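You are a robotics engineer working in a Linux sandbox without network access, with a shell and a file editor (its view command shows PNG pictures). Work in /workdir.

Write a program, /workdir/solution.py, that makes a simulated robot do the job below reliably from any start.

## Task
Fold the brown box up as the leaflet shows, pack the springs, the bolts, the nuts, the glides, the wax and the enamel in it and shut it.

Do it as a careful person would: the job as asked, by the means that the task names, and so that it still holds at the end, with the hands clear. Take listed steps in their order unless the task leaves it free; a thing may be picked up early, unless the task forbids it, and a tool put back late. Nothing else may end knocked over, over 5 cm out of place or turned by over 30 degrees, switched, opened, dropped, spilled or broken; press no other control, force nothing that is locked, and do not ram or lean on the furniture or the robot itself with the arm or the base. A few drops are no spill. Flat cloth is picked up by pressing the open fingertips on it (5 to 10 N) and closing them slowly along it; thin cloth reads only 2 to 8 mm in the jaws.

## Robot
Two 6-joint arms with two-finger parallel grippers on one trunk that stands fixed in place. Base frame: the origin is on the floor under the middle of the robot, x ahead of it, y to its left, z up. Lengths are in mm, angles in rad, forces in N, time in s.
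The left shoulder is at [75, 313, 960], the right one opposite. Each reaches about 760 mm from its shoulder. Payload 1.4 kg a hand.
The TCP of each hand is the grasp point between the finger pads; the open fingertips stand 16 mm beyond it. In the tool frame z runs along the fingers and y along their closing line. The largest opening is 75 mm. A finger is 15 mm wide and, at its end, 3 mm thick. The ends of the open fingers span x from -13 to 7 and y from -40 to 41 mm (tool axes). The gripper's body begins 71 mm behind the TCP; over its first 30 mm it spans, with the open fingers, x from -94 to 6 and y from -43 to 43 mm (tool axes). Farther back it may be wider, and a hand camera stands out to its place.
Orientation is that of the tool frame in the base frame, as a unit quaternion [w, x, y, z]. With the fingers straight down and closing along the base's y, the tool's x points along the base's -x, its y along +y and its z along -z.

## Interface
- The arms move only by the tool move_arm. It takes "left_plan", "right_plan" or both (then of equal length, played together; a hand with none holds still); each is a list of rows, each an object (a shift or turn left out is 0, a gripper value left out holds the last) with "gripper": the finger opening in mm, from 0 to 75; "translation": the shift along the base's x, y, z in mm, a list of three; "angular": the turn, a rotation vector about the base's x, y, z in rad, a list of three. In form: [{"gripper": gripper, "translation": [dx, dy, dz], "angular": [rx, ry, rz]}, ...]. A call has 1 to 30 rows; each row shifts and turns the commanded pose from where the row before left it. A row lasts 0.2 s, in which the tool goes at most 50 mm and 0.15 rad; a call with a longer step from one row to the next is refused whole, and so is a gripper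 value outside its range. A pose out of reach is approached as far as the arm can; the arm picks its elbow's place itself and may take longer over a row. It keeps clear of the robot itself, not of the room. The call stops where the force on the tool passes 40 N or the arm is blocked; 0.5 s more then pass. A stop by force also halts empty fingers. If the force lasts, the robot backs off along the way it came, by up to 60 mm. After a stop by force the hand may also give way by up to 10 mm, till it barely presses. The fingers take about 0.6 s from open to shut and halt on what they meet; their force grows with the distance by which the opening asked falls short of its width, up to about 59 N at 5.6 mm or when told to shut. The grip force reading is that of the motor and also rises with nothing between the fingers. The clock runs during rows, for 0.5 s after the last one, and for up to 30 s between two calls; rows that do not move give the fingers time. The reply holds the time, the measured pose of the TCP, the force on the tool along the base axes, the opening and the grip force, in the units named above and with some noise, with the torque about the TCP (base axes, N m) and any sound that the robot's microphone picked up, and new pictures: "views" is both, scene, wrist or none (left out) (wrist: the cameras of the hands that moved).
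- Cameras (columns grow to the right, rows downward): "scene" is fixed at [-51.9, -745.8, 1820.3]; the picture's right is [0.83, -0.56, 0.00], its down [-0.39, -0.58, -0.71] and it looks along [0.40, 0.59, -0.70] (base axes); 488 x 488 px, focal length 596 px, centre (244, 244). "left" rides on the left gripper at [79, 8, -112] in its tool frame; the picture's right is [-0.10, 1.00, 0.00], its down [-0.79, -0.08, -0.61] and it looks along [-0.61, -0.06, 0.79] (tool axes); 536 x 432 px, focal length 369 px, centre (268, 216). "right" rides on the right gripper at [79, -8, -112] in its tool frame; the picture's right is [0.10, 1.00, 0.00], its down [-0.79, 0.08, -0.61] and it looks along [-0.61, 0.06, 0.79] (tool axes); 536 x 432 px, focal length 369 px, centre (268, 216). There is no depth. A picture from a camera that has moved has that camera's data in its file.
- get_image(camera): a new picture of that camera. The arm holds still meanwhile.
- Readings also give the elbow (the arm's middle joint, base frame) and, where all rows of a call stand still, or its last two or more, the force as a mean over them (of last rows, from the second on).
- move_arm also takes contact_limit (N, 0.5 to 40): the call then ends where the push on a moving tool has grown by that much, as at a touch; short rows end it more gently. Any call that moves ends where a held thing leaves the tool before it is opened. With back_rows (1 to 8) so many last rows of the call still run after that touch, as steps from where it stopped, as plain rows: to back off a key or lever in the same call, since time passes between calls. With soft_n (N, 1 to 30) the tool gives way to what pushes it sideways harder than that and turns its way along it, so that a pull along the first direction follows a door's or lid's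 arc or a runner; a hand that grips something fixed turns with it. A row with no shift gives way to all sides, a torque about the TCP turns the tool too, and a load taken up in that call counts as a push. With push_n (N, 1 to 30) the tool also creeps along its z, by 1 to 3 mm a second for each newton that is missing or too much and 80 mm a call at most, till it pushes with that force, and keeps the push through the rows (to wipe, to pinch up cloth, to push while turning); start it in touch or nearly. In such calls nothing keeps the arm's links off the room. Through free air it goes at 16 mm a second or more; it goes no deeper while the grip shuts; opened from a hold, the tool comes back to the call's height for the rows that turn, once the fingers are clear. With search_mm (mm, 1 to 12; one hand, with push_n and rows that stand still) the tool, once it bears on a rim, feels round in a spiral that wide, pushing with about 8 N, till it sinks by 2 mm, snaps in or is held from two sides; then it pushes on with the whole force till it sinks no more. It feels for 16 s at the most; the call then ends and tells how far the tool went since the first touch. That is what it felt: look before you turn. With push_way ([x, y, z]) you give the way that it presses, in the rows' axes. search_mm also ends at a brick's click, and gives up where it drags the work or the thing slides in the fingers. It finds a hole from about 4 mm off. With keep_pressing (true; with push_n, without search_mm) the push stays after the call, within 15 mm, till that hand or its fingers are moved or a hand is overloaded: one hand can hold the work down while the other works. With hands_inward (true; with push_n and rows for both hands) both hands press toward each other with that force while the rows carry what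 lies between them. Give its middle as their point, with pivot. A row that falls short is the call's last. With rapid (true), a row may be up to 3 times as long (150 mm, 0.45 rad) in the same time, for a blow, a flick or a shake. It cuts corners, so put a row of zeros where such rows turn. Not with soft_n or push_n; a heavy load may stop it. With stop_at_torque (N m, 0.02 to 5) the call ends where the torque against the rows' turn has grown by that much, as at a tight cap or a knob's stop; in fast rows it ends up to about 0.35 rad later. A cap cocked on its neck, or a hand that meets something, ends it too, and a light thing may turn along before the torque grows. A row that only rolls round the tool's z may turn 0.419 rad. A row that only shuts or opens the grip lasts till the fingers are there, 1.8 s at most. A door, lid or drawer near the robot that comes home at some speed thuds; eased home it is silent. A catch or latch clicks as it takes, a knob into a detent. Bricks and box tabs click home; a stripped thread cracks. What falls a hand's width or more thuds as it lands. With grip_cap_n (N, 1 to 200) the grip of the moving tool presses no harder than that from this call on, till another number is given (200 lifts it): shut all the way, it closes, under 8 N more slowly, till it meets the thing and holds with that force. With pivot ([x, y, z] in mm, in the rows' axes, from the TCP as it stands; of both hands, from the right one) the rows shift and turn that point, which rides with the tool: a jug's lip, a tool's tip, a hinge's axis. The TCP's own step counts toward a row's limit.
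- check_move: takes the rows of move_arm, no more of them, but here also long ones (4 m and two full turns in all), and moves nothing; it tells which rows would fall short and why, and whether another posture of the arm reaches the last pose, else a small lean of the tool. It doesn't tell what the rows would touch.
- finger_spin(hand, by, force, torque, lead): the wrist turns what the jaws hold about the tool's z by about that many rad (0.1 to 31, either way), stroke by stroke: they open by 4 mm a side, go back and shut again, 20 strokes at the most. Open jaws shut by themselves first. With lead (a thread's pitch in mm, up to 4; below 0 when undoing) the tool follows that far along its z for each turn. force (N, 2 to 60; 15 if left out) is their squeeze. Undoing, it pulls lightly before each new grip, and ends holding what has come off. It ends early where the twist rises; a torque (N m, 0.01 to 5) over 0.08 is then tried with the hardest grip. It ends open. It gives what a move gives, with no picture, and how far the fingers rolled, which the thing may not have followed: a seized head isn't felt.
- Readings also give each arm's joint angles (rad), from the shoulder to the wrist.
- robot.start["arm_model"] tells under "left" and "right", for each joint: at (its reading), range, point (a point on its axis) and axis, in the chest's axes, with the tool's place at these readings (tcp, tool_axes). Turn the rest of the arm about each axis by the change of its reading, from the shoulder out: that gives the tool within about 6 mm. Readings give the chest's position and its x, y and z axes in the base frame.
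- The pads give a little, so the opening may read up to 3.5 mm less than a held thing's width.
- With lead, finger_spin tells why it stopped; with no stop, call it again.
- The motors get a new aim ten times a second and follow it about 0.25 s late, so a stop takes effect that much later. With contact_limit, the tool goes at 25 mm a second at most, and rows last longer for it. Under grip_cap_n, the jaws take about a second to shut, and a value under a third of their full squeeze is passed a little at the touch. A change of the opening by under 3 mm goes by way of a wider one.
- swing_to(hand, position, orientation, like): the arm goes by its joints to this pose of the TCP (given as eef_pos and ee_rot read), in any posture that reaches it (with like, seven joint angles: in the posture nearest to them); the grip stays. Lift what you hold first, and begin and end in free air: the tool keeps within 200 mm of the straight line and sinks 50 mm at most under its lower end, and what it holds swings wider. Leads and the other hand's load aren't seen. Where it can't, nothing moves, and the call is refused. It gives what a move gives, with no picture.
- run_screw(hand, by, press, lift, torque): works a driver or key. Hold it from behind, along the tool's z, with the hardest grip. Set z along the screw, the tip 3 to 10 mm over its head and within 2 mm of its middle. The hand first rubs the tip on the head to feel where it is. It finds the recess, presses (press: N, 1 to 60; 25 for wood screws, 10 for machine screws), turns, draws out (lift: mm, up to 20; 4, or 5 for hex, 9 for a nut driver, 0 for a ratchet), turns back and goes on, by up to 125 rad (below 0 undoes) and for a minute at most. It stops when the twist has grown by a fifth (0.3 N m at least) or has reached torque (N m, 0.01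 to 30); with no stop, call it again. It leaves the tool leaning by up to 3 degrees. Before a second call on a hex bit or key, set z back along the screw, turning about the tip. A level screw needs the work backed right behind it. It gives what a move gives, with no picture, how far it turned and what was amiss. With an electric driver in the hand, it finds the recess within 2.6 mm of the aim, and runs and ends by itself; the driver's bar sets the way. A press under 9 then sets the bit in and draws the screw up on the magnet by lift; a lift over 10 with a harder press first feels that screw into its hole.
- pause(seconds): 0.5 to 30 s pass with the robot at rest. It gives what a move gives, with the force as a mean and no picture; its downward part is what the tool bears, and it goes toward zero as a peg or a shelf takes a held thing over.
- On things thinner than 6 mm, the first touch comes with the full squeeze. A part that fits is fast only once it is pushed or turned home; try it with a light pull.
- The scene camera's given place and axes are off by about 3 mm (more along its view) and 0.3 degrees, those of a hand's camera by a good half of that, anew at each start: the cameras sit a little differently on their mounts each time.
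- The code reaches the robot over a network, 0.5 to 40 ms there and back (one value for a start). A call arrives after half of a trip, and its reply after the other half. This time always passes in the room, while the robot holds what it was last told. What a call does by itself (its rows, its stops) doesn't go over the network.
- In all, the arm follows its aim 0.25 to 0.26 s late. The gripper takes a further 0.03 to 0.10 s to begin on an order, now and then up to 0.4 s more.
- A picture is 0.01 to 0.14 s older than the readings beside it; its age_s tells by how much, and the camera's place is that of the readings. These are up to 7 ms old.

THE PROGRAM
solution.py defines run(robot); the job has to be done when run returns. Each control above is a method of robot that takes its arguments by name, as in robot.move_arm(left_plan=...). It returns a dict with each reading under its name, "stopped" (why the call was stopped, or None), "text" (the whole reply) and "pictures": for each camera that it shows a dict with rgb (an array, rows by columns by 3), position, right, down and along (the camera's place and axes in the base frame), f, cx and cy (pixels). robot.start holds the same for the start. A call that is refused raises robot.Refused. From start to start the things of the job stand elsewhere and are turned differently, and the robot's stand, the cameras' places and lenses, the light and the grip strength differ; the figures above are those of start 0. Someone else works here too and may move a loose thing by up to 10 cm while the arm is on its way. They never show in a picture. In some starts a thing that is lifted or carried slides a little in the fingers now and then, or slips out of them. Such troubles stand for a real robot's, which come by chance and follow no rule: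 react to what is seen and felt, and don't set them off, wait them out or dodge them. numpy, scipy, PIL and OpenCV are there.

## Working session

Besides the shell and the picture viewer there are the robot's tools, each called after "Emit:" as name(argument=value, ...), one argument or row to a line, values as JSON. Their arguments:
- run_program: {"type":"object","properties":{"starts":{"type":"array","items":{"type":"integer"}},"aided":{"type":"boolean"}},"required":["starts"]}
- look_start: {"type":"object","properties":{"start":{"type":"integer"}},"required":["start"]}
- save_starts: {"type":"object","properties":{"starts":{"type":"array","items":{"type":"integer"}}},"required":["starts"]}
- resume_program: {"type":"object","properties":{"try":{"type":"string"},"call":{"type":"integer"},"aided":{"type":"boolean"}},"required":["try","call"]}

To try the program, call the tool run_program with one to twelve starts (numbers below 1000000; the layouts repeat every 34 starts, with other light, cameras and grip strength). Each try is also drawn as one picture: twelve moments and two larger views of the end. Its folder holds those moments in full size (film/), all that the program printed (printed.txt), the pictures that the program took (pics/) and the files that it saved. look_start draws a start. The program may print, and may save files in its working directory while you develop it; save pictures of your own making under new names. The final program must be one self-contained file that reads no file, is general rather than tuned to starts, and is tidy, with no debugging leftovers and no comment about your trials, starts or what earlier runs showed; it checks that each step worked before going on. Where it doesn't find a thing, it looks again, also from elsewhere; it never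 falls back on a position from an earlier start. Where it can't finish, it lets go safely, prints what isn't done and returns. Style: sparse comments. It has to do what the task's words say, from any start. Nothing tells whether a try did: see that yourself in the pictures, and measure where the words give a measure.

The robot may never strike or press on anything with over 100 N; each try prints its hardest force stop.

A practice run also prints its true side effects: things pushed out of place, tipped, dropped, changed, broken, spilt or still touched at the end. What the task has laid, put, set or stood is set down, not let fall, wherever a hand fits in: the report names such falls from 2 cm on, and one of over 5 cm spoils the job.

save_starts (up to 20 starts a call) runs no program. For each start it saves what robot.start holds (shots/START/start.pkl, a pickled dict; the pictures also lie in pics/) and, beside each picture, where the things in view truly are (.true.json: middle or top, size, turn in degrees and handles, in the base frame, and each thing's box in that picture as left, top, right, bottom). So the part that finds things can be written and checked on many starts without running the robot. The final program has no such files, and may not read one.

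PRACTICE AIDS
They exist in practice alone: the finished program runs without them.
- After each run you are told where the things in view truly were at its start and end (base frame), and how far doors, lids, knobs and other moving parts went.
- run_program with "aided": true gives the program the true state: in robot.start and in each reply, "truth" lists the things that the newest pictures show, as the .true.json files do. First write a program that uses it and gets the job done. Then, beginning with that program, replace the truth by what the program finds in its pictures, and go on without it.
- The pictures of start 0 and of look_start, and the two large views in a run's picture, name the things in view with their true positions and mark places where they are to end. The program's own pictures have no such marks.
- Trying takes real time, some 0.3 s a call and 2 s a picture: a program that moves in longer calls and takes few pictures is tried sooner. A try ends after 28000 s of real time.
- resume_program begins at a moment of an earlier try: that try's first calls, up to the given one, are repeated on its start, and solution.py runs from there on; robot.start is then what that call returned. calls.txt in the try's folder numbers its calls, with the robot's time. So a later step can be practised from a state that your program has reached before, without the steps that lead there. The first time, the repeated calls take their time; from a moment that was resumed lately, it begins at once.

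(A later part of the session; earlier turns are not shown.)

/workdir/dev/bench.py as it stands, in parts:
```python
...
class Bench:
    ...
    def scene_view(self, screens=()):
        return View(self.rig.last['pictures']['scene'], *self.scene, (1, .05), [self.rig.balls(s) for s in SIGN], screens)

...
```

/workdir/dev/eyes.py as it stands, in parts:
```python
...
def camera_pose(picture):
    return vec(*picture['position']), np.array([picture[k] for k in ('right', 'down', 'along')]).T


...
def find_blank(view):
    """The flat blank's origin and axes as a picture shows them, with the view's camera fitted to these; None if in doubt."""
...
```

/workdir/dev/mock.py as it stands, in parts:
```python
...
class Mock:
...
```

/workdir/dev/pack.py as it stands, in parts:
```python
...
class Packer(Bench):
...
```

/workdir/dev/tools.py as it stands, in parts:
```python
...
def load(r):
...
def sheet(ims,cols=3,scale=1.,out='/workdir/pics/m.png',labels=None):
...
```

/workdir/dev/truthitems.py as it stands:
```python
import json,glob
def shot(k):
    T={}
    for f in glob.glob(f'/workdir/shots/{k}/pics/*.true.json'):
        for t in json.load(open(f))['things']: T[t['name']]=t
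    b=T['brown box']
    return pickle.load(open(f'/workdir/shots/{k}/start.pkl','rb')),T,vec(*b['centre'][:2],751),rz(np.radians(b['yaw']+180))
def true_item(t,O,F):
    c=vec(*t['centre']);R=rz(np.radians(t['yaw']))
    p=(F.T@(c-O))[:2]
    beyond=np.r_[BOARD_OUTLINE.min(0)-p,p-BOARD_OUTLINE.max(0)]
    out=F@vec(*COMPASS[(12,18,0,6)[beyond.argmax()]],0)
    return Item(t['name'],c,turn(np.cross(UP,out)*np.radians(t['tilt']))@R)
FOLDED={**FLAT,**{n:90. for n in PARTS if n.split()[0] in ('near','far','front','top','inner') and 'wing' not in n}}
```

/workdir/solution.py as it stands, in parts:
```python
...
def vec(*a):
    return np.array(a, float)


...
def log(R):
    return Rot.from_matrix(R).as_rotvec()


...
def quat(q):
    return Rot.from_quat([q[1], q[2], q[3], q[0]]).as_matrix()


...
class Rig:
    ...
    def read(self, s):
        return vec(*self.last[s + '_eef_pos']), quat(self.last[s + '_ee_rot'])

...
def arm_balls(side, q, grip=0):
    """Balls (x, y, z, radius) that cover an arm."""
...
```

```bash
cd /workdir/runs; for k in 0 2 3 5 7 9 12 13 14 16 17 18; do echo "-- $k: $(grep -c ' grip ' 053_start$k/out.txt) grips, $(grep -c nudge 053_start$k/out.txt) nudges, $(grep -c STOP 053_start$k/out.txt) stops, $(grep -c REACH 053_start$k/out.txt) reach, none: $(grep -c 'spot.*None' 053_start$k/out.txt)"; grep -E ' put |STOP|nudge' 053_start$k/out.txt | sed -E 's/true \[[^]]*\]//; s/np.float64//g' | cut -c1-110 | awk '{printf "%s | ", $0} END {print ""}' | sed -E 's/ +/ /g' | cut -c1-620; done
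```

```text
-- 0: 6 grips, 0 nudges, 0 stops, 0 reach, none: 2
46 put springs err [ -0.1 -2.5 -12.1] yaw 1 tilt 0/10 | 73 put bolts err [ 2.5 0.7 -4.1] yaw 0 tilt 0/6 | 101 put nuts err [-1.3 0.9 -3.5] yaw -0 tilt 0/1 | 126 put glides err [ 2. -0.9 -7. ] yaw 0 tilt 0/16 | 155 put wax err [ 1.7 0.8 -7.5] yaw 0 tilt 0/14 | 180 put enamel err [-2. -1.7 -0.9] yaw 0 tilt 83/92 | 
-- 2: 6 grips, 0 nudges, 0 stops, 0 reach, none: 10
48 put springs err [ 1.6 4.5 -2. ] yaw 0 tilt 0/0 | 73 put bolts err [-4. 0.8 -7.9] yaw -1 tilt 0/7 | 124 put nuts err [ 1.4 -2. -1. ] yaw -0 tilt 0/0 | 148 put glides err [ 4.8 6.2 -14.1] yaw -0 tilt 0/28 | 175 put wax err [ 3.5 2.5 -5.2] yaw 0 tilt 0/14 | 205 put enamel err [ 9.4 8.7 -4.7] yaw 0 tilt 0/28 | 
-- 3: 7 grips, 0 nudges, 0 stops, 1 reach, none: 0
45 put springs err [-0.7 -1.1 2. ] yaw 0 tilt 0/0 | 69 put springs err [ 3.4 -1.4 -5.5] yaw -0 tilt 0/1 | 94 put bolts err [ 1.9 -2.5 -0.4] yaw -0 tilt 0/3 | 118 put nuts err [ 6.1 -8.1 -4.7] yaw 1 tilt 0/27 | 147 put glides err [ 2.4 -2.3 -12.3] yaw 0 tilt 0/21 | 175 put wax err [ 0.3 -2.5 -2.8] yaw 0 tilt 0/1 | 204 put enamel err [-3. -2. -4.] yaw 0 tilt 0/0 | 
-- 5: 6 grips, 0 nudges, 0 stops, 1 reach, none: 0
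45 put springs err [ 2.2 3.6 -4.8] yaw 1 tilt 0/5 | 72 put bolts err [ 0. 1.3 -2.2] yaw 1 tilt 0/2 | 95 put nuts err [-0.7 3. -4.3] yaw -0 tilt 0/0 | 124 put glides err [2.7 0.4 1. ] yaw -1 tilt 0/2 | 148 put wax err [ 2.5 1.7 -2.2] yaw -0 tilt 0/3 | 176 put enamel err [ 3.5 1.1 -7.6] yaw -0 tilt 0/21 | 
-- 7: 8 grips, 0 nudges, 12 stops, 0 reach, none: 3
46 put springs err [ 1.7 -0.6 -6.9] yaw -3 tilt 0/0 | 72 put bolts err [-1. 1.2 -3.4] yaw -1 tilt 0/1 | STOP [('left hand out of reach, approached as far as the arm can', "row 2 (row 2: the arm would meet the ro | STOP [('left hand out of reach, approached as far as the arm can', "row 3 (row 3: the arm would meet the ro | STOP [('left hand out of reach, approached as far as the arm can', "row 3 (row 3: the arm would meet the ro | STOP [('left hand out of reach, approached as far as the arm can', "row 1 (row 1: the arm would meet the ro | STOP [('left hand out of reach, approached as far as the arm can', "row 1 (r
-- 9: 6 grips, 0 nudges, 0 stops, 4 reach, none: 1
44 put springs err [-12.9 0. -11.5] yaw -0 tilt 0/7 | 76 put bolts err [ 0.4 0.2 -2.6] yaw -0 tilt 0/1 | 101 put nuts err [ 1.9 2.7 -2.4] yaw 0 tilt 0/0 | 129 put glides err [-1.4 -1.1 -5.3] yaw 0 tilt 0/6 | 160 put wax err [ 4.1 -0.5 -13.4] yaw -0 tilt 0/28 | 189 put enamel err [-1.2 2. 0.6] yaw 0 tilt 0/4 | 
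-- 12: 6 grips, 0 nudges, 0 stops, 0 reach, none: 1
49 put springs err [ 4.2 1.7 -5. ] yaw -1 tilt 0/0 | 79 put bolts err [ 0.9 -0.3 -6.7] yaw -3 tilt 0/16 | 105 put nuts err [-3.3 -2.4 -5.7] yaw -2 tilt 0/2 | 134 put glides err [-0.7 0.9 -6.7] yaw -1 tilt 0/14 | 162 put wax err [ 1.3 0.9 -6.3] yaw 0 tilt 0/14 | 187 put enamel err [-2.2 -2.5 -3.3] yaw 0 tilt 0/1 | 
-- 13: 6 grips, 0 nudges, 2 stops, 0 reach, none: 0
46 put springs err [-2.5 3. -2.7] yaw -1 tilt 0/4 | STOP stopped in row 13 (left hand): the arm was blocked; the commanded pose [] | STOP stopped in row 3 (left hand): the arm was blocked (forearm on somethin [] | 74 put bolts err [ 3.3 0.2 -3.6] yaw -0 tilt 0/4 | 99 put nuts err [ 1.3 1. -2.2] yaw -0 tilt 0/0 | 124 put glides err [ 1.3 10.6 -12.4] yaw -0 tilt 0/28 | 150 put wax err [ 4.6 1. -1.2] yaw 0 tilt 0/2 | 175 put enamel err [ 0.8 -3.5 -0.1] yaw -0 tilt 0/7 | 
-- 14: 6 grips, 1 nudges, 6 stops, 0 reach, none: 2
 nudge springs ((-4.808412153691808), 15, (19.80841215369181)) [238.1 333.7 -3.7] [141.8 306.8 7.3] [ 38.1 | 57 put springs err [ 2.3 3.8 -2.5] yaw 2 tilt 0/0 | STOP stopped in row 15 (left hand): the arm was blocked (forearm on somethi [] | STOP stopped in row 3 (left hand): the arm was blocked; the commanded pose [] | STOP stopped in row 3 (left hand): the arm was blocked (forearm on somethin [] | STOP stopped in row 4 (left hand): the arm was blocked; the commanded pose [] | STOP stopped in row 3 (left hand): the arm was blocked; the commanded pose [] | STOP stopped in row 8 (left hand): the arm was blocked; t
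-- 16: 6 grips, 0 nudges, 0 stops, 0 reach, none: 10
49 put springs err [ 0.8 -3.1 -3.3] yaw 0 tilt 0/4 | 94 put bolts err [-1. -2.2 -3.9] yaw -0 tilt 0/0 | 122 put nuts err [-0.2 -3.2 -4. ] yaw -1 tilt 0/0 | 148 put glides err [ 1.6 1.2 -5.9] yaw -0 tilt 0/1 | 172 put wax err [-1.4 -0.1 -0.8] yaw 0 tilt 0/1 | 200 put enamel err [ 2.8 -2.7 -4.5] yaw 0 tilt 0/20 | 
-- 17: 6 grips, 0 nudges, 0 stops, 0 reach, none: 1
44 put springs err [ 1.9 0.2 -1.2] yaw -1 tilt 0/7 | 70 put bolts err [ 1.1 -0.9 -0.1] yaw -0 tilt 0/0 | 98 put nuts err [-1.5 0.9 -2. ] yaw -0 tilt 0/1 | 123 put glides err [ 2.4 -0.6 -8.5] yaw -0 tilt 0/14 | 151 put wax err [ 2.7 -2.7 -5.6] yaw -0 tilt 0/7 | 177 put enamel err [-0.5 -0.4 -1.3] yaw -0 tilt 0/0 | 
-- 18: 7 grips, 1 nudges, 0 stops, 0 reach, none: 5
 nudge springs ((-11.963426450111282), 15, (26.96342645011128)) [199.6 268.9 -3.7] [128.9 339.5 7.3] [ 38. | 55 put springs err [-6.8 -7.7 -8.3] yaw 0 tilt 0/7 | 91 put springs err [ -3.9 0.3 -16.7] yaw 0 tilt 0/14 | 117 put bolts err [0.4 1.7 0. ] yaw 1 tilt 0/3 | 144 put nuts err [ 2.7 2.1 -2.7] yaw -0 tilt 0/0 | 171 put glides err [-1.4 -0.7 -5.5] yaw -0 tilt 0/14 | 199 put wax err [ 8.8 4.4 -11.9] yaw 0 tilt 0/35 | 226 put enamel err [10.8 2.7 -8.2] yaw 0 tilt 0/35 | 
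```

```bash
cd /workdir/runs; cat > /workdir/dev/stops.py <<'E'
import sys,pickle,numpy as np
sys.path.insert(0,'/workdir/dev')
exec(open('/workdir/solution.py').read())
np.set_printoptions(precision=0,suppress=True,linewidth=200)
for run in sys.argv[1:]:
    f=open(f'/workdir/runs/{run}/log.pkl','rb');print(run)
    while True:
        try: n,name,kw,o=pickle.load(f)
        except EOFError: break
        sh=[k for k in o if 'out of reach' in k]
        if o.get('stopped') or sh:
            s='left' if 'left' in str(o.get('stopped'))+str(sh) else 'right'
            print(n,name,(o.get('stopped') or '')[11:75],[str(o[k])[:60] for k in sh],vec(*o[s+'_eef_pos']),quat(o[s+'_ee_rot'])[:,2]*57,np.degrees(o[s+'_joint angles']),vec(*o[s+'_contact_force']))
E
python3 /workdir/dev/stops.py 053_start13 053_start14 053_start7
```

```text
053_start13
52 move_arm row 13 (left hand): the arm was blocked; the commanded pose is n [] [385. 482. 875.] [  5. -10. -56.] [-41.  30.   0.  93.  60.  79.  73.] [2. 0. 1.]
55 move_arm row 3 (left hand): the arm was blocked (forearm on something out [] [386. 479. 869.] [  5. -11. -56.] [-41.  31.   0.  94.  59.  78.  74.] [ 3. -0. -0.]
053_start14
65 move_arm row 15 (left hand): the arm was blocked (forearm on something ou [] [342. 496. 880.] [ -7.  -6. -56.] [-42.  27.   0.  95.  68.  90.  91.] [ 2. -2.  2.]
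68 move_arm row 3 (left hand): the arm was blocked; the commanded pose is no [] [342. 494. 880.] [ -8.  -8. -56.] [-42.  28.   0.  94.  70.  90.  95.] [ 2. -0.  0.]
72 move_arm row 3 (left hand): the arm was blocked (forearm on something out [] [338. 490. 884.] [-10. -10. -55.] [-42.  28.   0.  93.  73.  89.  97.] [ 2. -1.  2.]
75 move_arm row 4 (left hand): the arm was blocked; the commanded pose is no [] [335. 488. 868.] [-10. -10. -55.] [-42.  29.   0.  95.  70.  89.  98.] [ 1. -2. -2.]
79 move_arm row 3 (left hand): the arm was blocked; the commanded pose is no [] [333. 487. 859.] [-11. -11. -55.] [-42.  30.   0.  96.  69.  89.  99.] [-0. -2. -2.]
82 move_arm row 8 (left hand): the arm was blocked; the commanded pose is no [] [333. 487. 836.] [-11. -11. -55.] [-43.  32.   0.  99.  65.  89. 101.] [-1. -2. -1.]
053_start7
83 move_arm  ["row 2 (row 2: the arm would meet the robot's body; short by "] [191. 258. 806.] [-36. -15. -42.] [ -3.  38.   0. 124.  59.  76.  11.] [ 2.  0. -2.]
91 move_arm  ["row 3 (row 3: the arm would meet the robot's body; short by "] [185. 254. 795.] [-34. -16. -43.] [ -2.  38.   0. 127.  54.  75.  12.] [ 1. -1. -1.]
100 move_arm  ["row 3 (row 3: the arm would meet the robot's body; short by "] [186. 253. 797.] [-36. -15. -42.] [ -2.  39.   0. 126.  56.  76.  14.] [ 1. -0. -2.]
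103 move_arm  ["row 1 (row 1: the arm would meet the robot's body; short by "] [187. 252. 798.] [-35. -15. -42.] [ -2.  39.   0. 126.  56.  76.  14.] [ 2.  0. -2.]
106 move_arm  ["row 1 (row 1: the arm would meet the robot's body; short by "] [188. 252. 798.] [-35. -15. -42.] [ -2.  38.   0. 125.  56.  76.  14.] [ 1. -1. -2.]
117 move_arm  ["row 2 (row 2: the arm would meet the robot's body; short by "] [189. 256. 805.] [-36. -14. -42.] [ -1.  38.   0. 124.  59.  76.  10.] [ 2.  1. -1.]
125 move_arm  ["row 4 (row 4: the arm would meet the robot's body; short by "] [185. 253. 798.] [-36. -14. -42.] [ -0.  38.   0. 126.  56.  76.  11.] [ 2.  0. -3.]
136 move_arm  ["row 2 (row 2: the arm would meet the robot's body; short by "] [184. 252. 792.] [-37. -13. -41.] [ -0.  41.   0. 125.  56.  77.  13.] [ 1. -1. -1.]
139 move_arm  ["row 1 (row 1: the arm would meet the robot's body; short by "] [185. 252. 795.] [-37. -13. -41.] [  0.  40.   0. 125.  57.  77.  13.] [ 2. -0. -2.]
142 move_arm  ["row 1 (row 1: the arm would meet the robot's body; short by "] [186. 252. 796.] [-36. -13. -42.] [  0.  40.   0. 125.  57.  77.  13.] [ 2. -0. -2.]
145 move_arm  ["row 1 (row 1: the arm would meet the robot's body; short by "] [187. 252. 798.] [-36. -13. -42.] [  0.  39.   0. 125.  57.  77.  13.] [ 1. -0. -3.]
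155 move_arm  ["row 2 (row 2: the arm would meet the robot's body; short by "] [184. 251. 798.] [-32.  -8. -47.] [  3.  32.   0. 130.  52.  80.  17.] [ 1.  1. -2.]
```

```bash
cd /workdir/runs; python3 - <<'E'
import pickle
for run,ns in (('053_start14',(65,68)),('053_start13',(52,)),('053_start7',(83,))):
    f=open(f'/workdir/runs/{run}/log.pkl','rb')
    while True:
        try: n,name,kw,o=pickle.load(f)
        except EOFError: break
        if n in ns and name!='mark': print(n,o['text'][:420].replace('\n',' | '),o['left_elbow'])
E
sed -n '/== bolts/,/== nuts/p' 053_start14/out.txt | grep -v '   fit' | cut -c1-150 | head -30; cd ../dev; cat v.py tools.py; ls ../runs/053_start14/film ../runs/053_start14/pics | head -50 | tr '\n' ' '
```

```text
65 time: 207.1 | left_eef_pos: [341.8, 496.3, 879.8] | left_ee_rot: [0.076, 0.915, -0.394, -0.037] | left_contact_force: [1.5, -2.3, 1.9] | left_moment: [-0.07, 0.06, 0.05] | left_grip_width: 74.8 | left_finger_force: 0.0 | left_joint angles: [-0.735, 0.473, 0.0, 1.653, 1.185, 1.574, 1.593] | left_elbow: [163.7, 396.0, 1195.4] | right_eef_pos: [294.9, -504.3, 946.1] | right_ee_rot: [-0.012, -0.014, 1.0, -0.012] | right_contact_force: [0.8, - [163.7, 396.0, 1195.4]
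68 time: 209.7 | left_eef_pos: [341.7, 493.8, 880.2] | left_ee_rot: [0.09, 0.925, -0.367, -0.041] | left_contact_force: [1.6, -0.4, 0.5] | left_moment: [-0.11, 0.02, 0.06] | left_grip_width: 74.8 | left_finger_force: 0.0 | left_joint angles: [-0.733, 0.482, 0.0, 1.642, 1.215, 1.566, 1.653] | left_elbow: [166.4, 394.8, 1193.6] | right_eef_pos: [294.7, -504.5, 946.0] | right_ee_rot: [-0.012, -0.013, 1.0, -0.012] | right_contact_force: [-1.0, 0 [166.4, 394.8, 1193.6]
52 time: 176.5 | left_eef_pos: [384.7, 481.8, 874.7] | left_ee_rot: [0.054, 0.835, -0.54, 0.083] | left_contact_force: [1.7, 0.0, 1.2] | left_moment: [0.01, 0.05, 0.05] | left_grip_width: 74.9 | left_finger_force: 0.0 | left_joint angles: [-0.707, 0.529, 0.0, 1.627, 1.044, 1.379, 1.279] | left_elbow: [177.4, 401.6, 1188.5] | right_eef_pos: [292.3, -508.3, 947.3] | right_ee_rot: [0.013, 0.019, 1.0, -0.019] | right_contact_force: [0.7, -0.1, 0 [177.4, 401.6, 1188.5]
83 time: 238.2 | left_eef_pos: [190.6, 258.4, 806.2] | left_ee_rot: [-0.355, -0.153, 0.918, -0.088] | left_contact_force: [2.4, 0.5, -2.2] | left_moment: [0.02, 0.05, -0.07] | left_grip_width: 58.9 | left_finger_force: 0.2 | left_joint angles: [-0.049, 0.658, 0.0, 2.169, 1.03, 1.328, 0.19] | left_elbow: [240.5, 311.8, 1169.7] | left hand out of reach, approached as far as the arm can: row 2 (row 2: the arm would meet the robot's body; sh [240.5, 311.8, 1169.7]
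== bolts 63 198
64 spot bolts true [-105.  380.    4.] err [-2.3 -4.2  0.5] yaw -3 tilt 12/18
  choose bolts left cost 0.5+0.7 room 15 z [ -4.9  -8.6 -56.1] x [ 0.9 -0.5 -0. ] 62.0 36.0
  STOP stopped in row 15 (left hand): the arm was blocked (forearm on somethi []
  STOP stopped in row 3 (left hand): the arm was blocked; the commanded pose  []
71 spot bolts true [-105.  380.    4.] err [-2.1 -4.2  0.1] yaw -3 tilt 12/18
  choose bolts left cost 0.6+0.7 room 15 z [ -5.1  -8.9 -56.1] x [ 0.9 -0.5 -0. ] 62.0 36.0
  STOP stopped in row 3 (left hand): the arm was blocked (forearm on somethin []
  STOP stopped in row 4 (left hand): the arm was blocked; the commanded pose  []
78 spot bolts true [-105.  380.    4.] err [-1.6 -2.8 -0.4] yaw -0 tilt 12/18
  choose bolts left cost 1.0+0.7 room 15 z [ -5.   -9.9 -55.9] x [ 0.9 -0.5 -0. ] 62.0 36.0
  STOP stopped in row 3 (left hand): the arm was blocked; the commanded pose  []
  STOP stopped in row 8 (left hand): the arm was blocked; the commanded pose  []
84 lower 18 free 3.5 l at [-119.3  346.3   75.9] err [-11.9 -33.4  54.6] [-4.   3.4 -7. ] push [-0.7  1.8  5. ]
88 spot bolts true [-105.  380.    4.] err [-1.3 -3.9 -0.4] yaw -1 tilt 12/18
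  choose bolts left cost 0.7+1.1 room 15 z [ -5.3 -10.2 -55.8] x [-0.9  0.5 -0. ] 62.0 36.0
91 spot bolts true [-105.  380.    4.] err [-1.8 -1.8 -1. ] yaw 1 tilt 13/18
  choose bolts left cost 2.0+1.1 room 15 z [ -5.5 -11.3 -55.6] x [-0.9  0.4 -0. ] 62.0 36.0
93 spot bolts true [-19. 388.  -1.] err [-10.3  -4.5   0. ] yaw 5 tilt 0/0
  choose bolts left cost 5.8+0.1 room 15 z [  0.   0. -57.] x [-1.   0.3  0. ] 52.0 36.0
96 spot bolts true [-19. 388.  -1.] err [-4.6  0.5  0. ] yaw 1 tilt 0/0
  choose bolts left cost 0.6+0.1 room 15 z [  0.   0. -57.] x [-0.9  0.3  0. ] 62.0 36.0
99 lower 18 free 0.2 l at [-27.8 387.9  15.6] err [-1.8  0.1 -1.4] [ 0.  -0.2  0. ] push [ 0.  -0.5  2.1]
100 lower 12 free 0.2 l at [-27.  388.3  10.5] err [-1.   0.5 -0.5] [ 0.1 -0.3  0. ] push [-0.1 -0.3  1.3]
101 lower 6 free 0.2 l at [-26.8 387.9   4.7] err [-0.7  0.1 -0.3] [ 0.  -0.2  0. ] push [-0.2 -0.2  0.9]
102 lower 0 free 0.2 l at [-27.3 387.6  -2. ] err [-1.2 -0.2 -1. ] [ 0.  -0.1 -0.1] push [-0.1 -0.4  1.6]
  grip bolts 35.4 36.0
106 look 228 moved [0. 0.] err [ 1.1 -0.3] 0.1 tilt 0 {} OFF {} NEW {}
108 lower 18 free 1.9 l at [-56.4  43.5  40.1] err [-0.4 -1.  -1.9] [-0.4 -0.2 -0. ] push [0.1 0.4 2.9]
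109 lower 12 free 1.9 l at [-55.3  43.5  34.9] err [ 0.7 -1.  -1.1] [-0.4 -0.2 -0. ] push [0.1 0.4 1.4]
from tools import *
run,cam,cols,scale=sys.argv[1],sys.argv[2],int(sys.argv[3]),float(sys.argv[4])
L=load(run);want=[int(a) for a in sys.argv[5:]]
S=[(f'{n}{c[0]}',p['rgb']) for n,_,_,o in L[1:] for c,p in o.get('pictures',{}).items() if c[0] in cam and (not want or n in want)]
print([l for l,_ in S]);sheet([i for _,i in S],cols,scale,labels=[l for l,_ in S])
import sys,pickle,glob,cv2,numpy as np
sys.path.insert(0,'/workdir/dev')
np.set_printoptions(precision=1,suppress=True,linewidth=200)
def rundir(r):
    r=str(r)
    return sorted(glob.glob(f'/workdir/runs/{r}*'))[-1] if not r.startswith('/') else r
def load(r):
    d=rundir(r) if not glob.glob(f'/workdir/runs/{r}') else f'/workdir/runs/{r}'
    f=open(d+'/log.pkl','rb');out=[]
    while True:
        try: n,name,kw,o=pickle.load(f)
        except EOFError: break
        for p in o.get('pictures',{}).values(): p['rgb']=cv2.imdecode(p.pop('png'),1)
        out.append((n,name,kw,o))
    return out
def sheet(ims,cols=3,scale=1.,out='/workdir/pics/m.png',labels=None):
    ims=[cv2.resize(i,None,fx=scale,fy=scale,interpolation=cv2.INTER_AREA if scale<1 else cv2.INTER_CUBIC) for i in ims]
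    h=max(i.shape[0] for i in ims);w=max(i.shape[1] for i in ims)
    W=np.zeros((h*((len(ims)+cols-1)//cols),w*cols,3),np.uint8)
    for k,i in enumerate(ims):
        if i.ndim==2: i=np.dstack([i]*3)
        i=np.ascontiguousarray(i)
        if labels: cv2.putText(i,str(labels[k]),(3,14),0,.5,(255,255,0),1,cv2.LINE_AA)
        W[(k//cols)*h:(k//cols)*h+i.shape[0],(k%cols)*w:(k%cols)*w+i.shape[1]]=i
    cv2.imwrite(out,W[...,::-1])
../runs/053_start14/film: 00_0s.png 01_27s.png 02_74s.png 03_116s.png 04_145s.png 05_175s.png 06_234s.png 07_283s.png 08_344s.png 09_409s.png 10_489s.png 11_545s.png  ../runs/053_start14/pics: 000_left.json 000_left.png 000_right.json 000_right.png 000_scene.json 000_scene.png 003_scene.json 003_scene.png 004_left.json 004_left.png 005_left.json 005_left.png 007_left.json 007_left.png 008_left.json 008_left.png 010_left.json 010_left.png 011_left.json 011_left.png 013_left.json 013_left.png 014_left.json 014_left.png 016_left.json 016_left.png 019_right.json 019_right.png 020_right.json 020_right.png 022_right.json 022_right.png 023_right.json 023_right.png 025_right.json 
```

View /workdir/runs/053_start14/film.png

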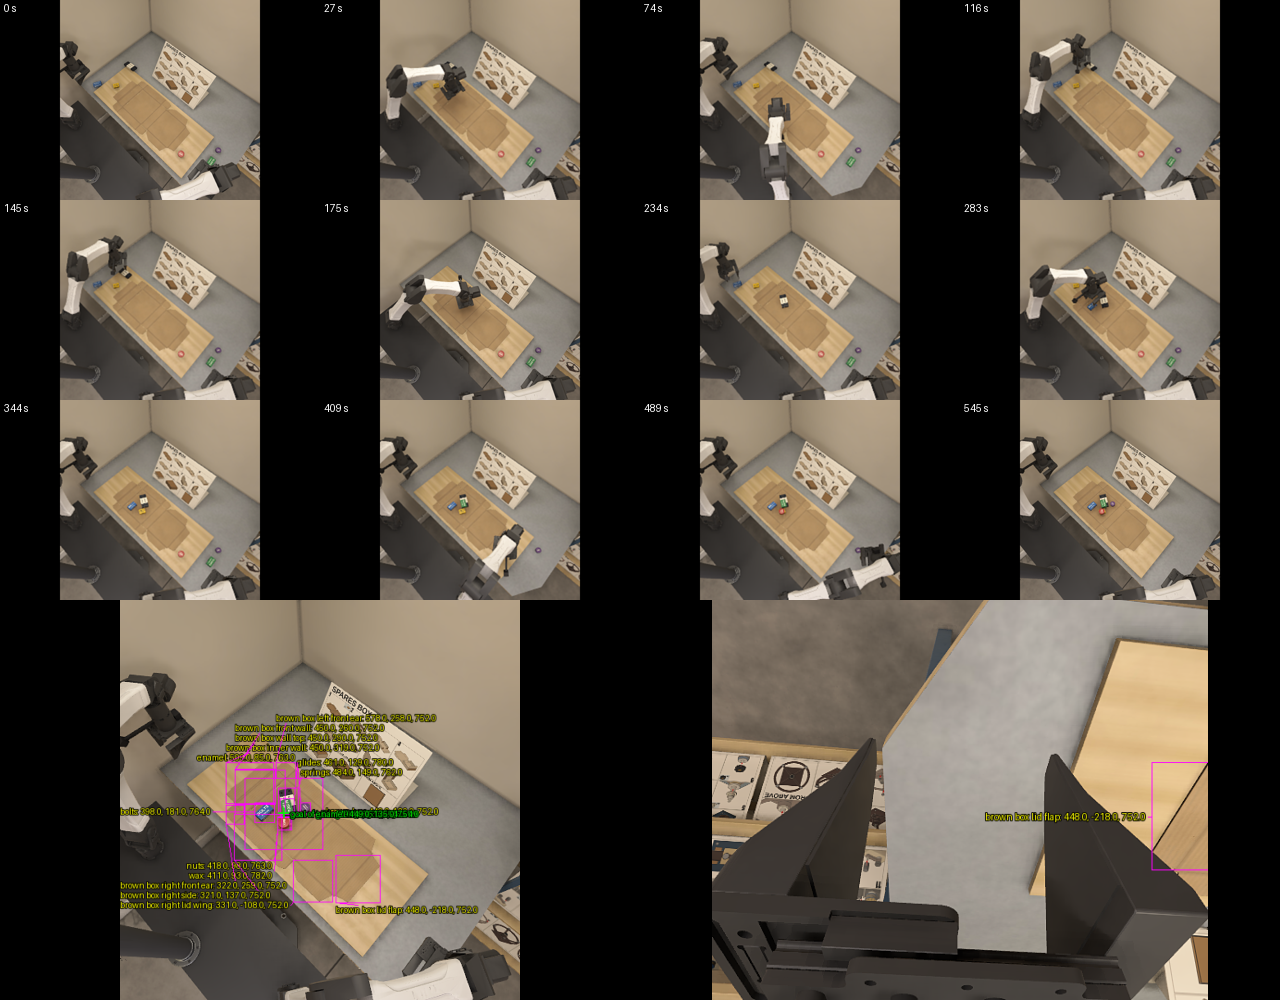

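```bash
cd /workdir/dev; cat > t29.py <<'E'
import sys,pickle
exec(open('/workdir/solution.py').read())
np.set_printoptions(precision=0,suppress=True,linewidth=200)
for k in (0,2,3,5,7,9,12,13,14,16,17,18):
    f=open(f'/workdir/runs/053_start{k}/log.pkl','rb');mx=(0,);mr=(0,)
    while True:
        try: n,name,kw,o=pickle.load(f)
        except EOFError: break
        if name=='mark': continue
        if n==0: box=[t['centre'] for t in o['truth'] if t['name']=='brown box'][0]
        b=arm_balls('left',np.delete(o['left_joint angles'],2),o['left_grip_width']);i=(b[:,1]+b[:,3]).argmax();y=b[i,1]+b[i,3]
        if o.get('stopped'): print('   ',k,n,round(y),i,b[i],o['stopped'][20:140] if n in(65,55) else '')
        else: mx=max(mx,(round(y),n,i))
    print(k,box,'max free y',mx,mx[0]-box[1])
E
python3 t29.py; python3 - <<'E'
import sys;sys.path.insert(0,'/workdir/dev')
from tools import *
ims=[cv2.imread(f'/workdir/shots/{k}/pics/000_scene.png')[:300,:300,::-1] for k in range(20)]
sheet(ims,5,.8,labels=list(range(20)))
E
```

```text
0 [489.0, 143.0, 752.0] max free y (656, 91, np.int64(18)) 513.0
2 [460.0, 152.0, 752.0] max free y (597, 58, np.int64(21)) 445.0
3 [501.0, 48.0, 752.0] max free y (575, 3, np.int64(18)) 527.0
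5 [448.0, 120.0, 752.0] max free y (639, 62, np.int64(18)) 519.0
7 [360.0, 38.0, 752.0] max free y (577, 3, np.int64(18)) 539.0
9 [510.0, 47.0, 752.0] max free y (589, 13, np.int64(18)) 542.0
12 [503.0, 51.0, 752.0] max free y (579, 3, np.int64(18)) 528.0
    13 52 633 18 [ 407.  596. 1025.   37.] 
    13 55 634 18 [ 407.  597. 1017.   37.] ft hand): the arm was blocked (forearm on something outside); the commanded pose is now the measured one
13 [460.0, 102.0, 752.0] max free y (634, 67, np.int64(18)) 532.0
    14 65 630 18 [ 384.  593. 1032.   37.] eft hand): the arm was blocked (forearm on something outside); the commanded pose is now the measured one
    14 68 629 18 [ 384.  592. 1030.   37.] 
    14 72 629 18 [ 385.  592. 1030.   37.] 
    14 75 629 18 [ 381.  592. 1013.   37.] 
    14 79 628 18 [ 380.  591. 1002.   37.] 
    14 82 629 18 [378. 592. 978.  37.] 
14 [449.0, 136.0, 752.0] max free y (630, 87, np.int64(18)) 494.0
16 [410.0, 52.0, 752.0] max free y (579, 131, np.int64(18)) 527.0
17 [360.0, 152.0, 752.0] max free y (673, 90, np.int64(18)) 521.0
18 [497.0, 150.0, 752.0] max free y (649, 101, np.int64(18)) 499.0
```

View /workdir/pics/m.png

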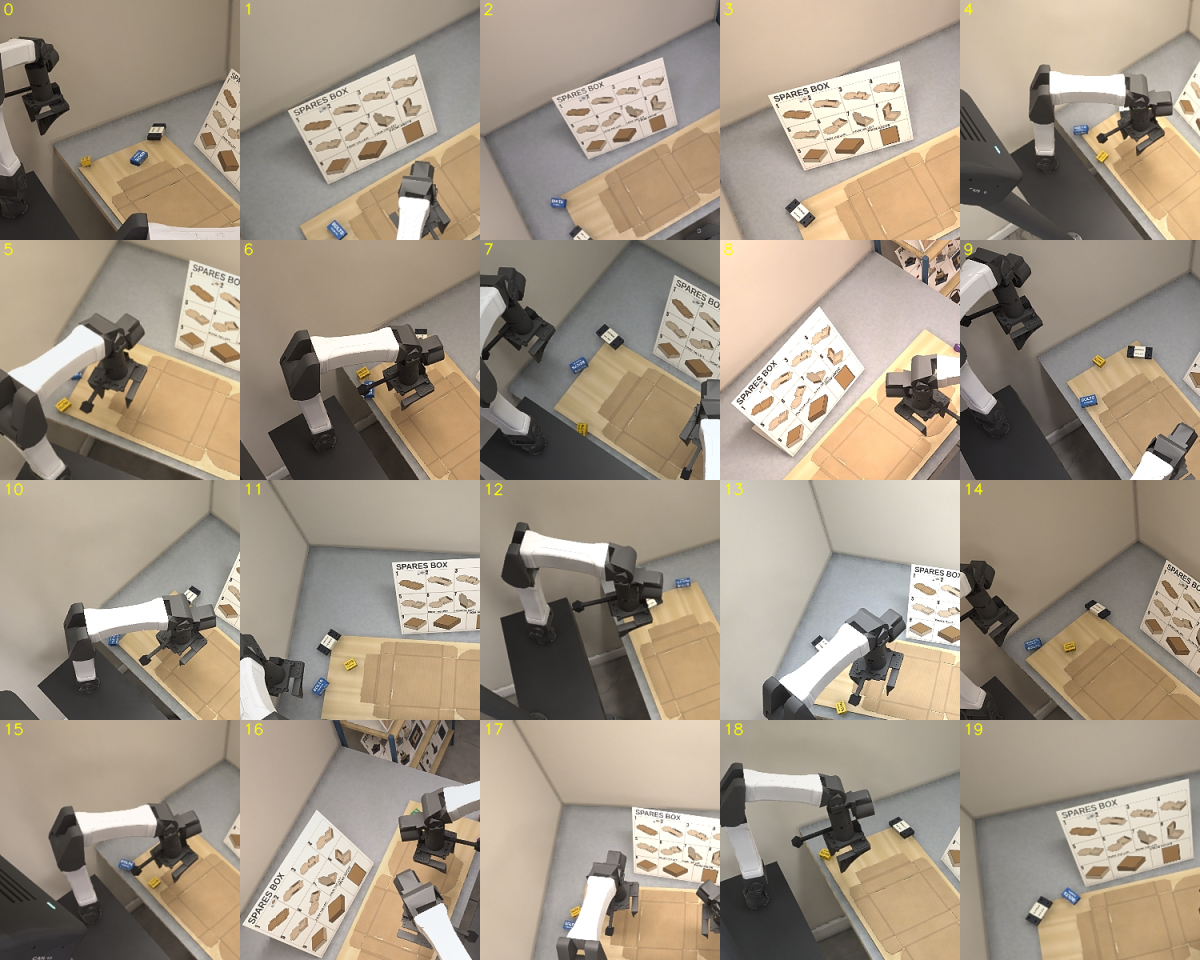

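```bash
cd /workdir/dev; cat > t30.py <<'E'
exec(open('mock.py').read());exec(open('truthitems.py').read())
from tools import sheet
ims=[];lab=[]
for k in range(20):
    S,T,O,F=shot(k);p=S['pictures']['scene'];c,R=camera_pose(p)
    X,Y=np.meshgrid(np.arange(100,900,4.),np.arange(800,400,-2.))
    d=(np.stack([X,Y,np.full_like(X,740)],-1)-c)@R
    u=(p['cx']+p['f']*d[...,0]/d[...,2]).astype(np.float32);v=(p['cy']+p['f']*d[...,1]/d[...,2]).astype(np.float32)
    im=cv2.remap(p['rgb'],u,v,cv2.INTER_LINEAR)
    for y in (530,580,630,680): cv2.line(im,(0,(800-y)//2),(25,(800-y)//2),(255,0,0),1);cv2.line(im,(150,(800-y)//2),(170,(800-y)//2),(255,0,0),1)
    b=arm_balls('left',np.delete(S['left_joint angles'],2))
    ims.append(im);lab.append(f'{k} {O[0]:.0f},{O[1]:.0f} s{(b[:,1]+b[:,3]).max():.0f}')
sheet(ims,5,1.1,labels=lab)
E
python3 t30.py
```

```text
(no output)
```

View /workdir/pics/m.png

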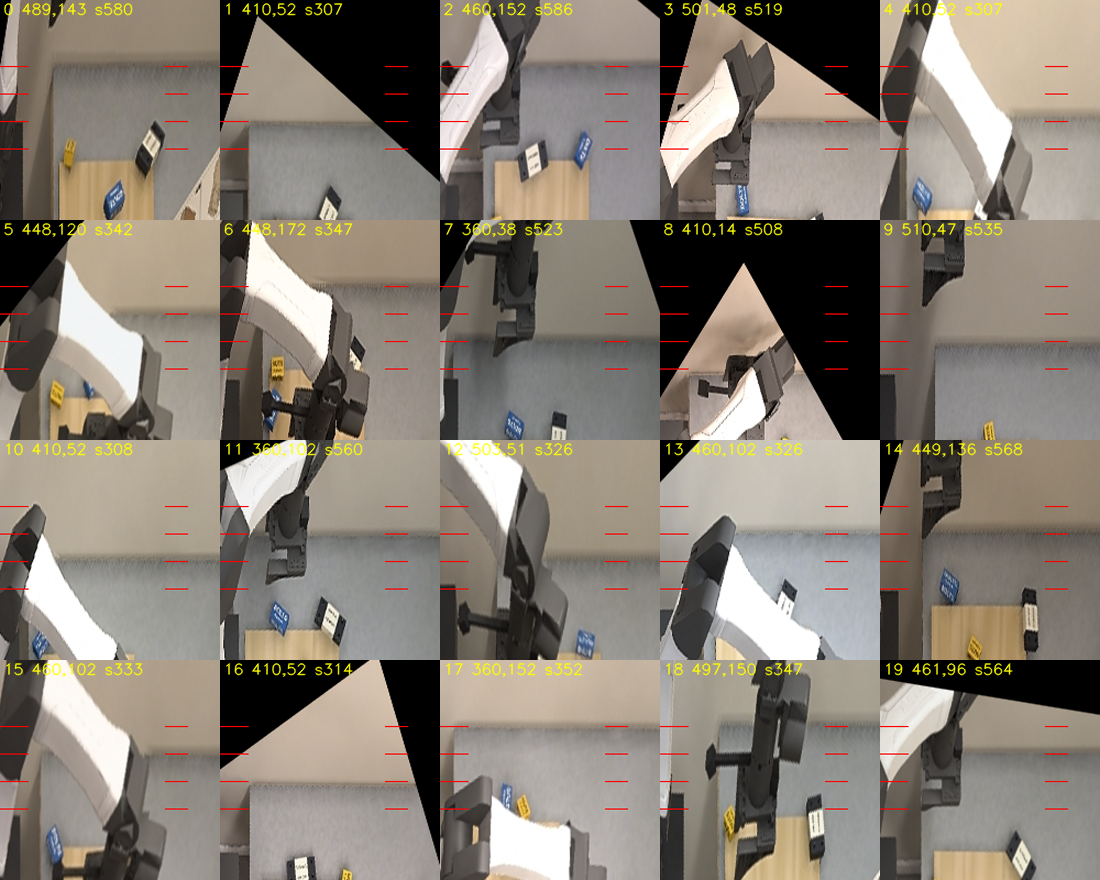

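```bash
cd /workdir/dev; cat > t31.py <<'E'
exec(open('mock.py').read());exec(open('truthitems.py').read())
from tools import sheet
ims=[];lab=[]
for k in (8,16,1,0):
    S,T,O,F=shot(k);p=S['pictures']['scene'];c,R=camera_pose(p);im=p['rgb'].copy()
    for dy in (-600,-700,-800,-900,-1000):
        for z,col in ((740,(255,0,0)),):
            P=np.array([(x,O[1]+dy,z) for x in (0,900)]);d=(P-c)@R;uv=(vec(p['cx'],p['cy'])+p['f']*d[:,:2]/d[:,2:]).astype(int)
            cv2.line(im,tuple(uv[0].tolist()),tuple(uv[1].tolist()),col,1)
    ims.append(im);lab.append(f'{k} {c.round()}')
sheet(ims,2,1.,labels=lab)
E
python3 t31.py
```

```text
(no output)
```

View /workdir/pics/m.png

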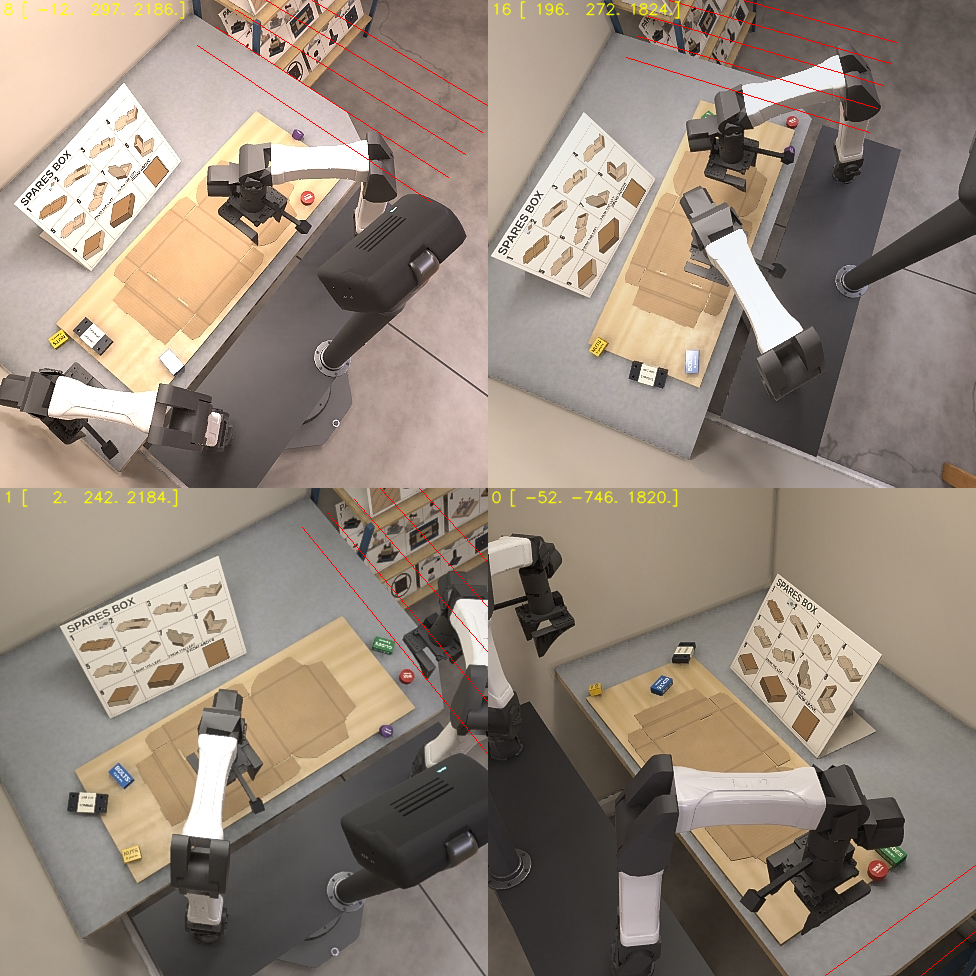

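```bash
cd /workdir/dev; cat > t32.py <<'E'
import sys,pickle
exec(open('/workdir/solution.py').read())
np.set_printoptions(precision=0,suppress=True,linewidth=200)
f=open(f'/workdir/runs/053_start7/log.pkl','rb')
while True:
    try: n,name,kw,o=pickle.load(f)
    except EOFError: break
    if name=='mark' or not 78<n<160: continue
    b=arm_balls('left',np.delete(o['left_joint angles'],2),o['left_grip_width'])
    g=np.hypot(np.maximum(b[:,0]-162,0),np.maximum(b[:,2]-893,0))-b[:,3];g[b[:,2]<815]=99;i=g.argmin()
    sh=[o[k] for k in o if 'out of reach' in k]
    if sh or g[i]<22 and name=='move_arm': print(n,round(g[i]),i,b[i],sh and sh[0][45:75])
E
python3 t32.py; sed -n '/== nuts/,/== glides/p' ../runs/053_start7/out.txt | grep -E 'choose|grip|put' | cut -c1-130
```

```text
83 18 20 [230. 273. 819.  50.] body; short by 11.0 mm and 0.0
91 33 25 [197. 267. 938.  24.] body; short by 3.0 mm and 0.0 
100 38 25 [203. 264. 940.  24.] body; short by 10.0 mm and 0.0
103 39 25 [203. 263. 941.  24.] body; short by 21.0 mm and 0.0
106 40 25 [203. 263. 941.  24.] body; short by 31.0 mm and 0.0
111 21 21 [231. 202. 931.  57.] []
117 19 20 [229. 270. 818.  48.] body; short by 7.0 mm and 0.0 
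125 36 25 [199. 265. 941.  24.] body; short by 9.0 mm and 0.0 
136 34 25 [203. 261. 935.  24.] body; short by 5.0 mm and 0.0 
139 37 25 [203. 261. 938.  24.] body; short by 20.0 mm and 0.0
142 38 25 [204. 261. 939.  24.] body; short by 19.0 mm and 0.0
145 40 25 [204. 261. 941.  24.] body; short by 19.0 mm and 0.0
155 10 20 [223. 261. 816.  51.] body; short by 3.0 mm and 0.0 
158 22 25 [182. 246. 934.  24.] []
159 17 25 [182. 246. 928.  24.] []
  choose nuts left cost 21.2+14.1 room 4 z [-33.2 -17.6 -42.9] x [-0.7 -0.2  0.7] 48.0 32.0
  choose nuts left cost 17.6+14.9 room 4 z [-34.  -15.9 -42.9] x [-0.7 -0.2  0.7] 58.0 32.0
  choose nuts left cost 21.1+14.7 room 4 z [-33.7 -16.7 -42.9] x [-0.7 -0.2  0.7] 48.0 32.0
  grip nuts 31.9 32.0
  choose nuts left cost 17.5+15.1 room 4 z [-33.9 -16.1 -42.9] x [-0.7 -0.2  0.7] 58.0 32.0
  choose nuts left cost 21.1+15.1 room 4 z [-34.1 -15.9 -42.9] x [-0.7 -0.2  0.7] 48.0 32.0
  choose nuts left cost 21.0+15.1 room 4 z [-34.6 -14.7 -42.9] x [-0.7 -0.2  0.7] 48.0 32.0
  grip nuts 32.0 32.0
  choose nuts left cost 21.0+15.0 room 4 z [-34.3 -15.4 -42.9] x [-0.7 -0.2  0.7] 48.0 32.0
  choose nuts left cost 14.7+13.1 room 2 z [-30.4  -9.6 -47.3] x [-0.8 -0.2  0.6] 58.0 32.0
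  choose nuts left cost 14.4+13.1 room 1 z [-30.5  -9.3 -47.3] x [-0.8 -0.2  0.6] 58.0 32.0
  grip nuts 31.9 32.0
171 put nuts true [ 7. 56. 24.] err [ -1.2 -12.2 -14.6] yaw 0 tilt 0/35
```

```bash
cd /workdir/runs; for k in 2 16 18; do echo "-- $k"; grep -E 'None|==|grip' 053_start$k/out.txt | cut -c1-80 | awk '{printf "%s | ", $0} END {print ""}' | sed -E 's/ +/ /g' | cut -c1-1100; done; echo; grep -h -B3 -A3 'put springs' 053_start3/out.txt | cut -c1-140 | head -16;  grep -h -A2 'put springs' 053_start18/out.txt | cut -c1-140
```

```text
-- 2
23 survey nuts None [294.0, 379.0, 760.0] | == springs 23 110 | 27 spot springs None [426.0, 497.0, 759.0] | grip springs 48.6 49.0 | == bolts 52 166 | grip bolts 36.0 36.0 | == nuts 77 218 | 79 spot nuts None [294.0, 379.0, 760.0] | 80 spot nuts None [294.0, 379.0, 760.0] | 81 spot nuts None [294.0, 379.0, 760.0] | 82 spot nuts None [294.0, 379.0, 760.0] | 83 spot nuts None [294.0, 379.0, 760.0] | 84 spot nuts None [294.0, 379.0, 760.0] | 85 spot nuts None [294.0, 379.0, 760.0] | 86 spot nuts None [294.0, 379.0, 760.0] | 88 spot nuts None [294.0, 379.0, 760.0] | grip nuts 41.7 42.0 | == glides 128 330 | grip glides 35.1 36.0 | == wax 152 382 | grip wax 38.8 40.0 | == enamel 179 440 | grip enamel 32.8 34.0 | == end 211 512 | 
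-- 16
23 survey bolts None [283.0, 342.0, 761.0] | == springs 23 116 | grip springs 49.3 49.0 | 53 spot springs None [454.0, 73.0, 762.0] | == bolts 54 180 | 56 spot bolts None [283.0, 342.0, 761.0] | 57 spot bolts None [283.0, 342.0, 761.0] | 59 spot bolts None [283.0, 342.0, 761.0] | 61 spot bolts None [283.0, 342.0, 761.0] | 62 spot bolts None [283.0, 342.0, 761.0] | 64 spot bolts None [283.0, 342.0, 761.0] | 65 spot bolts None [283.0, 342.0, 761.0] | 67 spot bolts None [283.0, 342.0, 761.0] | 69 spot bolts None [283.0, 342.0, 761.0] | grip bolts 35.3 36.0 | == nuts 98 296 | grip nuts 31.4 32.0 | == glides 126 358 | grip glides 54.7 56.0 | == wax 152 414 | grip wax 38.8 40.0 | == enamel 176 464 | grip enamel 33.4 34.0 | == end 206 527 | 
-- 18
== springs 23 112 | 43 spot springs None [598.0, 548.0, 754.0] | 47 spot springs None [598.0, 548.0, 754.0] | grip springs 48.5 49.0 | 74 spot springs None [580.0, 528.0, 756.0] | grip springs 48.6 49.0 | == bolts 95 247 | grip bolts 35.9 36.0 | == nuts 121 298 | grip nuts 41.5 42.0 | == glides 148 348 | 153 spot glides None [669.0, -364.0, 759.0] | 157 spot glides None [669.0, -364.0, 759.0] | grip glides 38.0 36.0 | == wax 175 404 | grip wax 38.8 40.0 | == enamel 203 466 | grip enamel 32.6 34.0 | == end 232 533 | 

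43 lower 12 free -1.1 l at [24.1 -2.4 33.4] err [-2.9  0.6 -2.2] [0.3 0.7 0.2] push [ 0.2 -0.2  0.9]
44 lower 6 free -1.1 l at [24.3 -3.2 27.7] err [-2.6 -0.2 -1.8] [0.2 0.5 0.2] push [ 0.2 -0.1  0.6]
45 lower 0 free -1.1 l at [28.1 -4.  26.5] err [ 1.1 -1.   3. ] [-0.1 -0.3  0.3] push [ 1.  -0.2 -2.7]
45 put springs true [39.1 -3.3 11. ] err [-0.7 -1.1  2. ] yaw 0 tilt 0/0
   fit springs 0 1 [542.2  46.8 760.3] tilt 1 misfit 0.04
49 spot springs true [40.1 -5.3 11. ] err [ 4.2 -1.1 -1.7] yaw 1 tilt 1/0
  choose springs left cost 5.9+3.2 room 15 z [ 25.    0.2 -51.2] x [-0.9 -0.  -0.4] 75 49.0
--
67 lower 12 free 1.0 l at [22.4 -3.1 35.4] err [-4.3 -0.1 -2.3] [ 0.2  0.8 -0.3] push [0.4 0.1 0.5]
68 lower 6 free 1.0 l at [24.4 -3.  29.6] err [-2.3  0.  -2.1] [ 0.3  0.7 -0.3] push [ 0.4 -0.   0.9]
69 lower 0 free 1.0 l at [24.2 -2.6 25.2] err [-2.5  0.4 -0.5] [ 0.3  0.8 -0.3] push [ 0.9 -0.  -0.5]
69 put springs true [30.  -0.5 15. ] err [ 3.4 -1.4 -5.5] yaw -0 tilt 0/1
   fit springs 0 1 [532.7  50.7 760.9] tilt 1 misfit 0.02
73 spot springs true [30.  -0.5 11. ] err [ 4.7 -2.2 -1.1] yaw 0 tilt 1/0
== bolts 73 201
55 put springs true [ 97.  371.8  63. ] err [-6.8 -7.7 -8.3] yaw 0 tilt 0/7
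56 lower 60.0 free 5.1 l at [ 85.6 366.2  45.1] err [-7.7 -0.5 -6.9] [-0.2  1.3  0. ] push [-0.6 -1.5  3.5]
57 lower 54.0 free 5.1 l at [ 84.8 366.5  40.3] err [-8.5 -0.2 -5.7] [-0.2  1.3 -0. ] push [-0.4 -1.2  2.8]
--
91 put springs true [34.  -1.2 24. ] err [ -3.9   0.3 -16.7] yaw 0 tilt 0/14
   fit springs 0 1 [544.3 150.5 759.5] tilt 3 misfit 0.05
95 spot springs true [30. -0. 11.] err [ 6.1 -1.7 -2.5] yaw 0 tilt 3/0
```

```bash
cd /workdir/dev; export OMP_NUM_THREADS=1 OPENBLAS_NUM_THREADS=1; cat > t33.py <<'E'
exec(open('mock.py').read());exec(open('truthitems.py').read())
import io,contextlib
def one(k):
    S,T,O,F=shot(k);job=Packer(Mock(S));t=time.time()
    with contextlib.redirect_stdout(io.StringIO()) as f: r=find_blank(job.scene_view())
    return f'{k}: {r and (r[0]-O)[:2]} {time.time()-t:.1f}s'
from multiprocessing import Pool
print(' | '.join(Pool(2).map(one,range(20),1)))
E
python3 t33.py; cat see.py | sed -n 1,400p | grep -n "^def \|^class \|    def "
```

```text
0: [-7.8  2.1] 0.9s | 1: [-0.7 -2.3] 0.9s | 2: [3.8 6. ] 0.8s | 3: [-2.9  6.3] 0.7s | 4: [-4.9  7.5] 0.8s | 5: [-6.7  1.1] 0.7s | 6: [ 3.  -0.2] 0.8s | 7: [-5.9  4.8] 0.8s | 8: [ 4.  -5.2] 0.8s | 9: [-1.5 -4.2] 0.6s | 10: [1.5 4. ] 0.8s | 11: [-3.3 -0.1] 0.7s | 12: [5.  2.9] 0.8s | 13: [ 5.8 -0.5] 0.8s | 14: [2.5 4. ] 0.7s | 15: [-4.9  1.5] 0.8s | 16: [ 1.9 -3.1] 0.7s | 17: [-4.2  0.8] 0.7s | 18: [11.2  1.3] 1.0s | 19: [-1.6  1.8] 0.8s
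11:def edge_samples(step=8):
15:    def on_crease(a, b, name):
33:def dot(a, b):
37:class View:
40:    def __init__(self, picture, c, R, doubt, arms=(), solids=()):
60:    def project(self, P):
64:    def slope(self, P):
70:    def on_level(self, uv, z):
74:    def inside(self, uv, margin=3):
77:    def sample(self, uv):
82:def covered(placed, P, eye):
94:class Edges:
97:    def __init__(self, view, o, F, angles, chosen, half):
132:    def measure(self, along, kind, width, flat, scale):
152:    def box_rates(self):
158:    def camera_rates(self):
161:    def peaks(self, window):
171:    def support(self, shifts=None):
179:def robust_step(rates, misses, weights, noise, prior, home):
189:def fit_camera(view, o, F, angles, sweep=0):
213:class Sighting:
218:    def __init__(self, views, o, F, angles, loose, free, stray):
233:    def edges(self, chosen, half, **changes):
236:    def move(self, x):
239:    def slide(self, chosen, stray):
248:    def refine(self, chosen, doubt):
269:def find_board(view):
285:def fingertip(rgb, guess):
```

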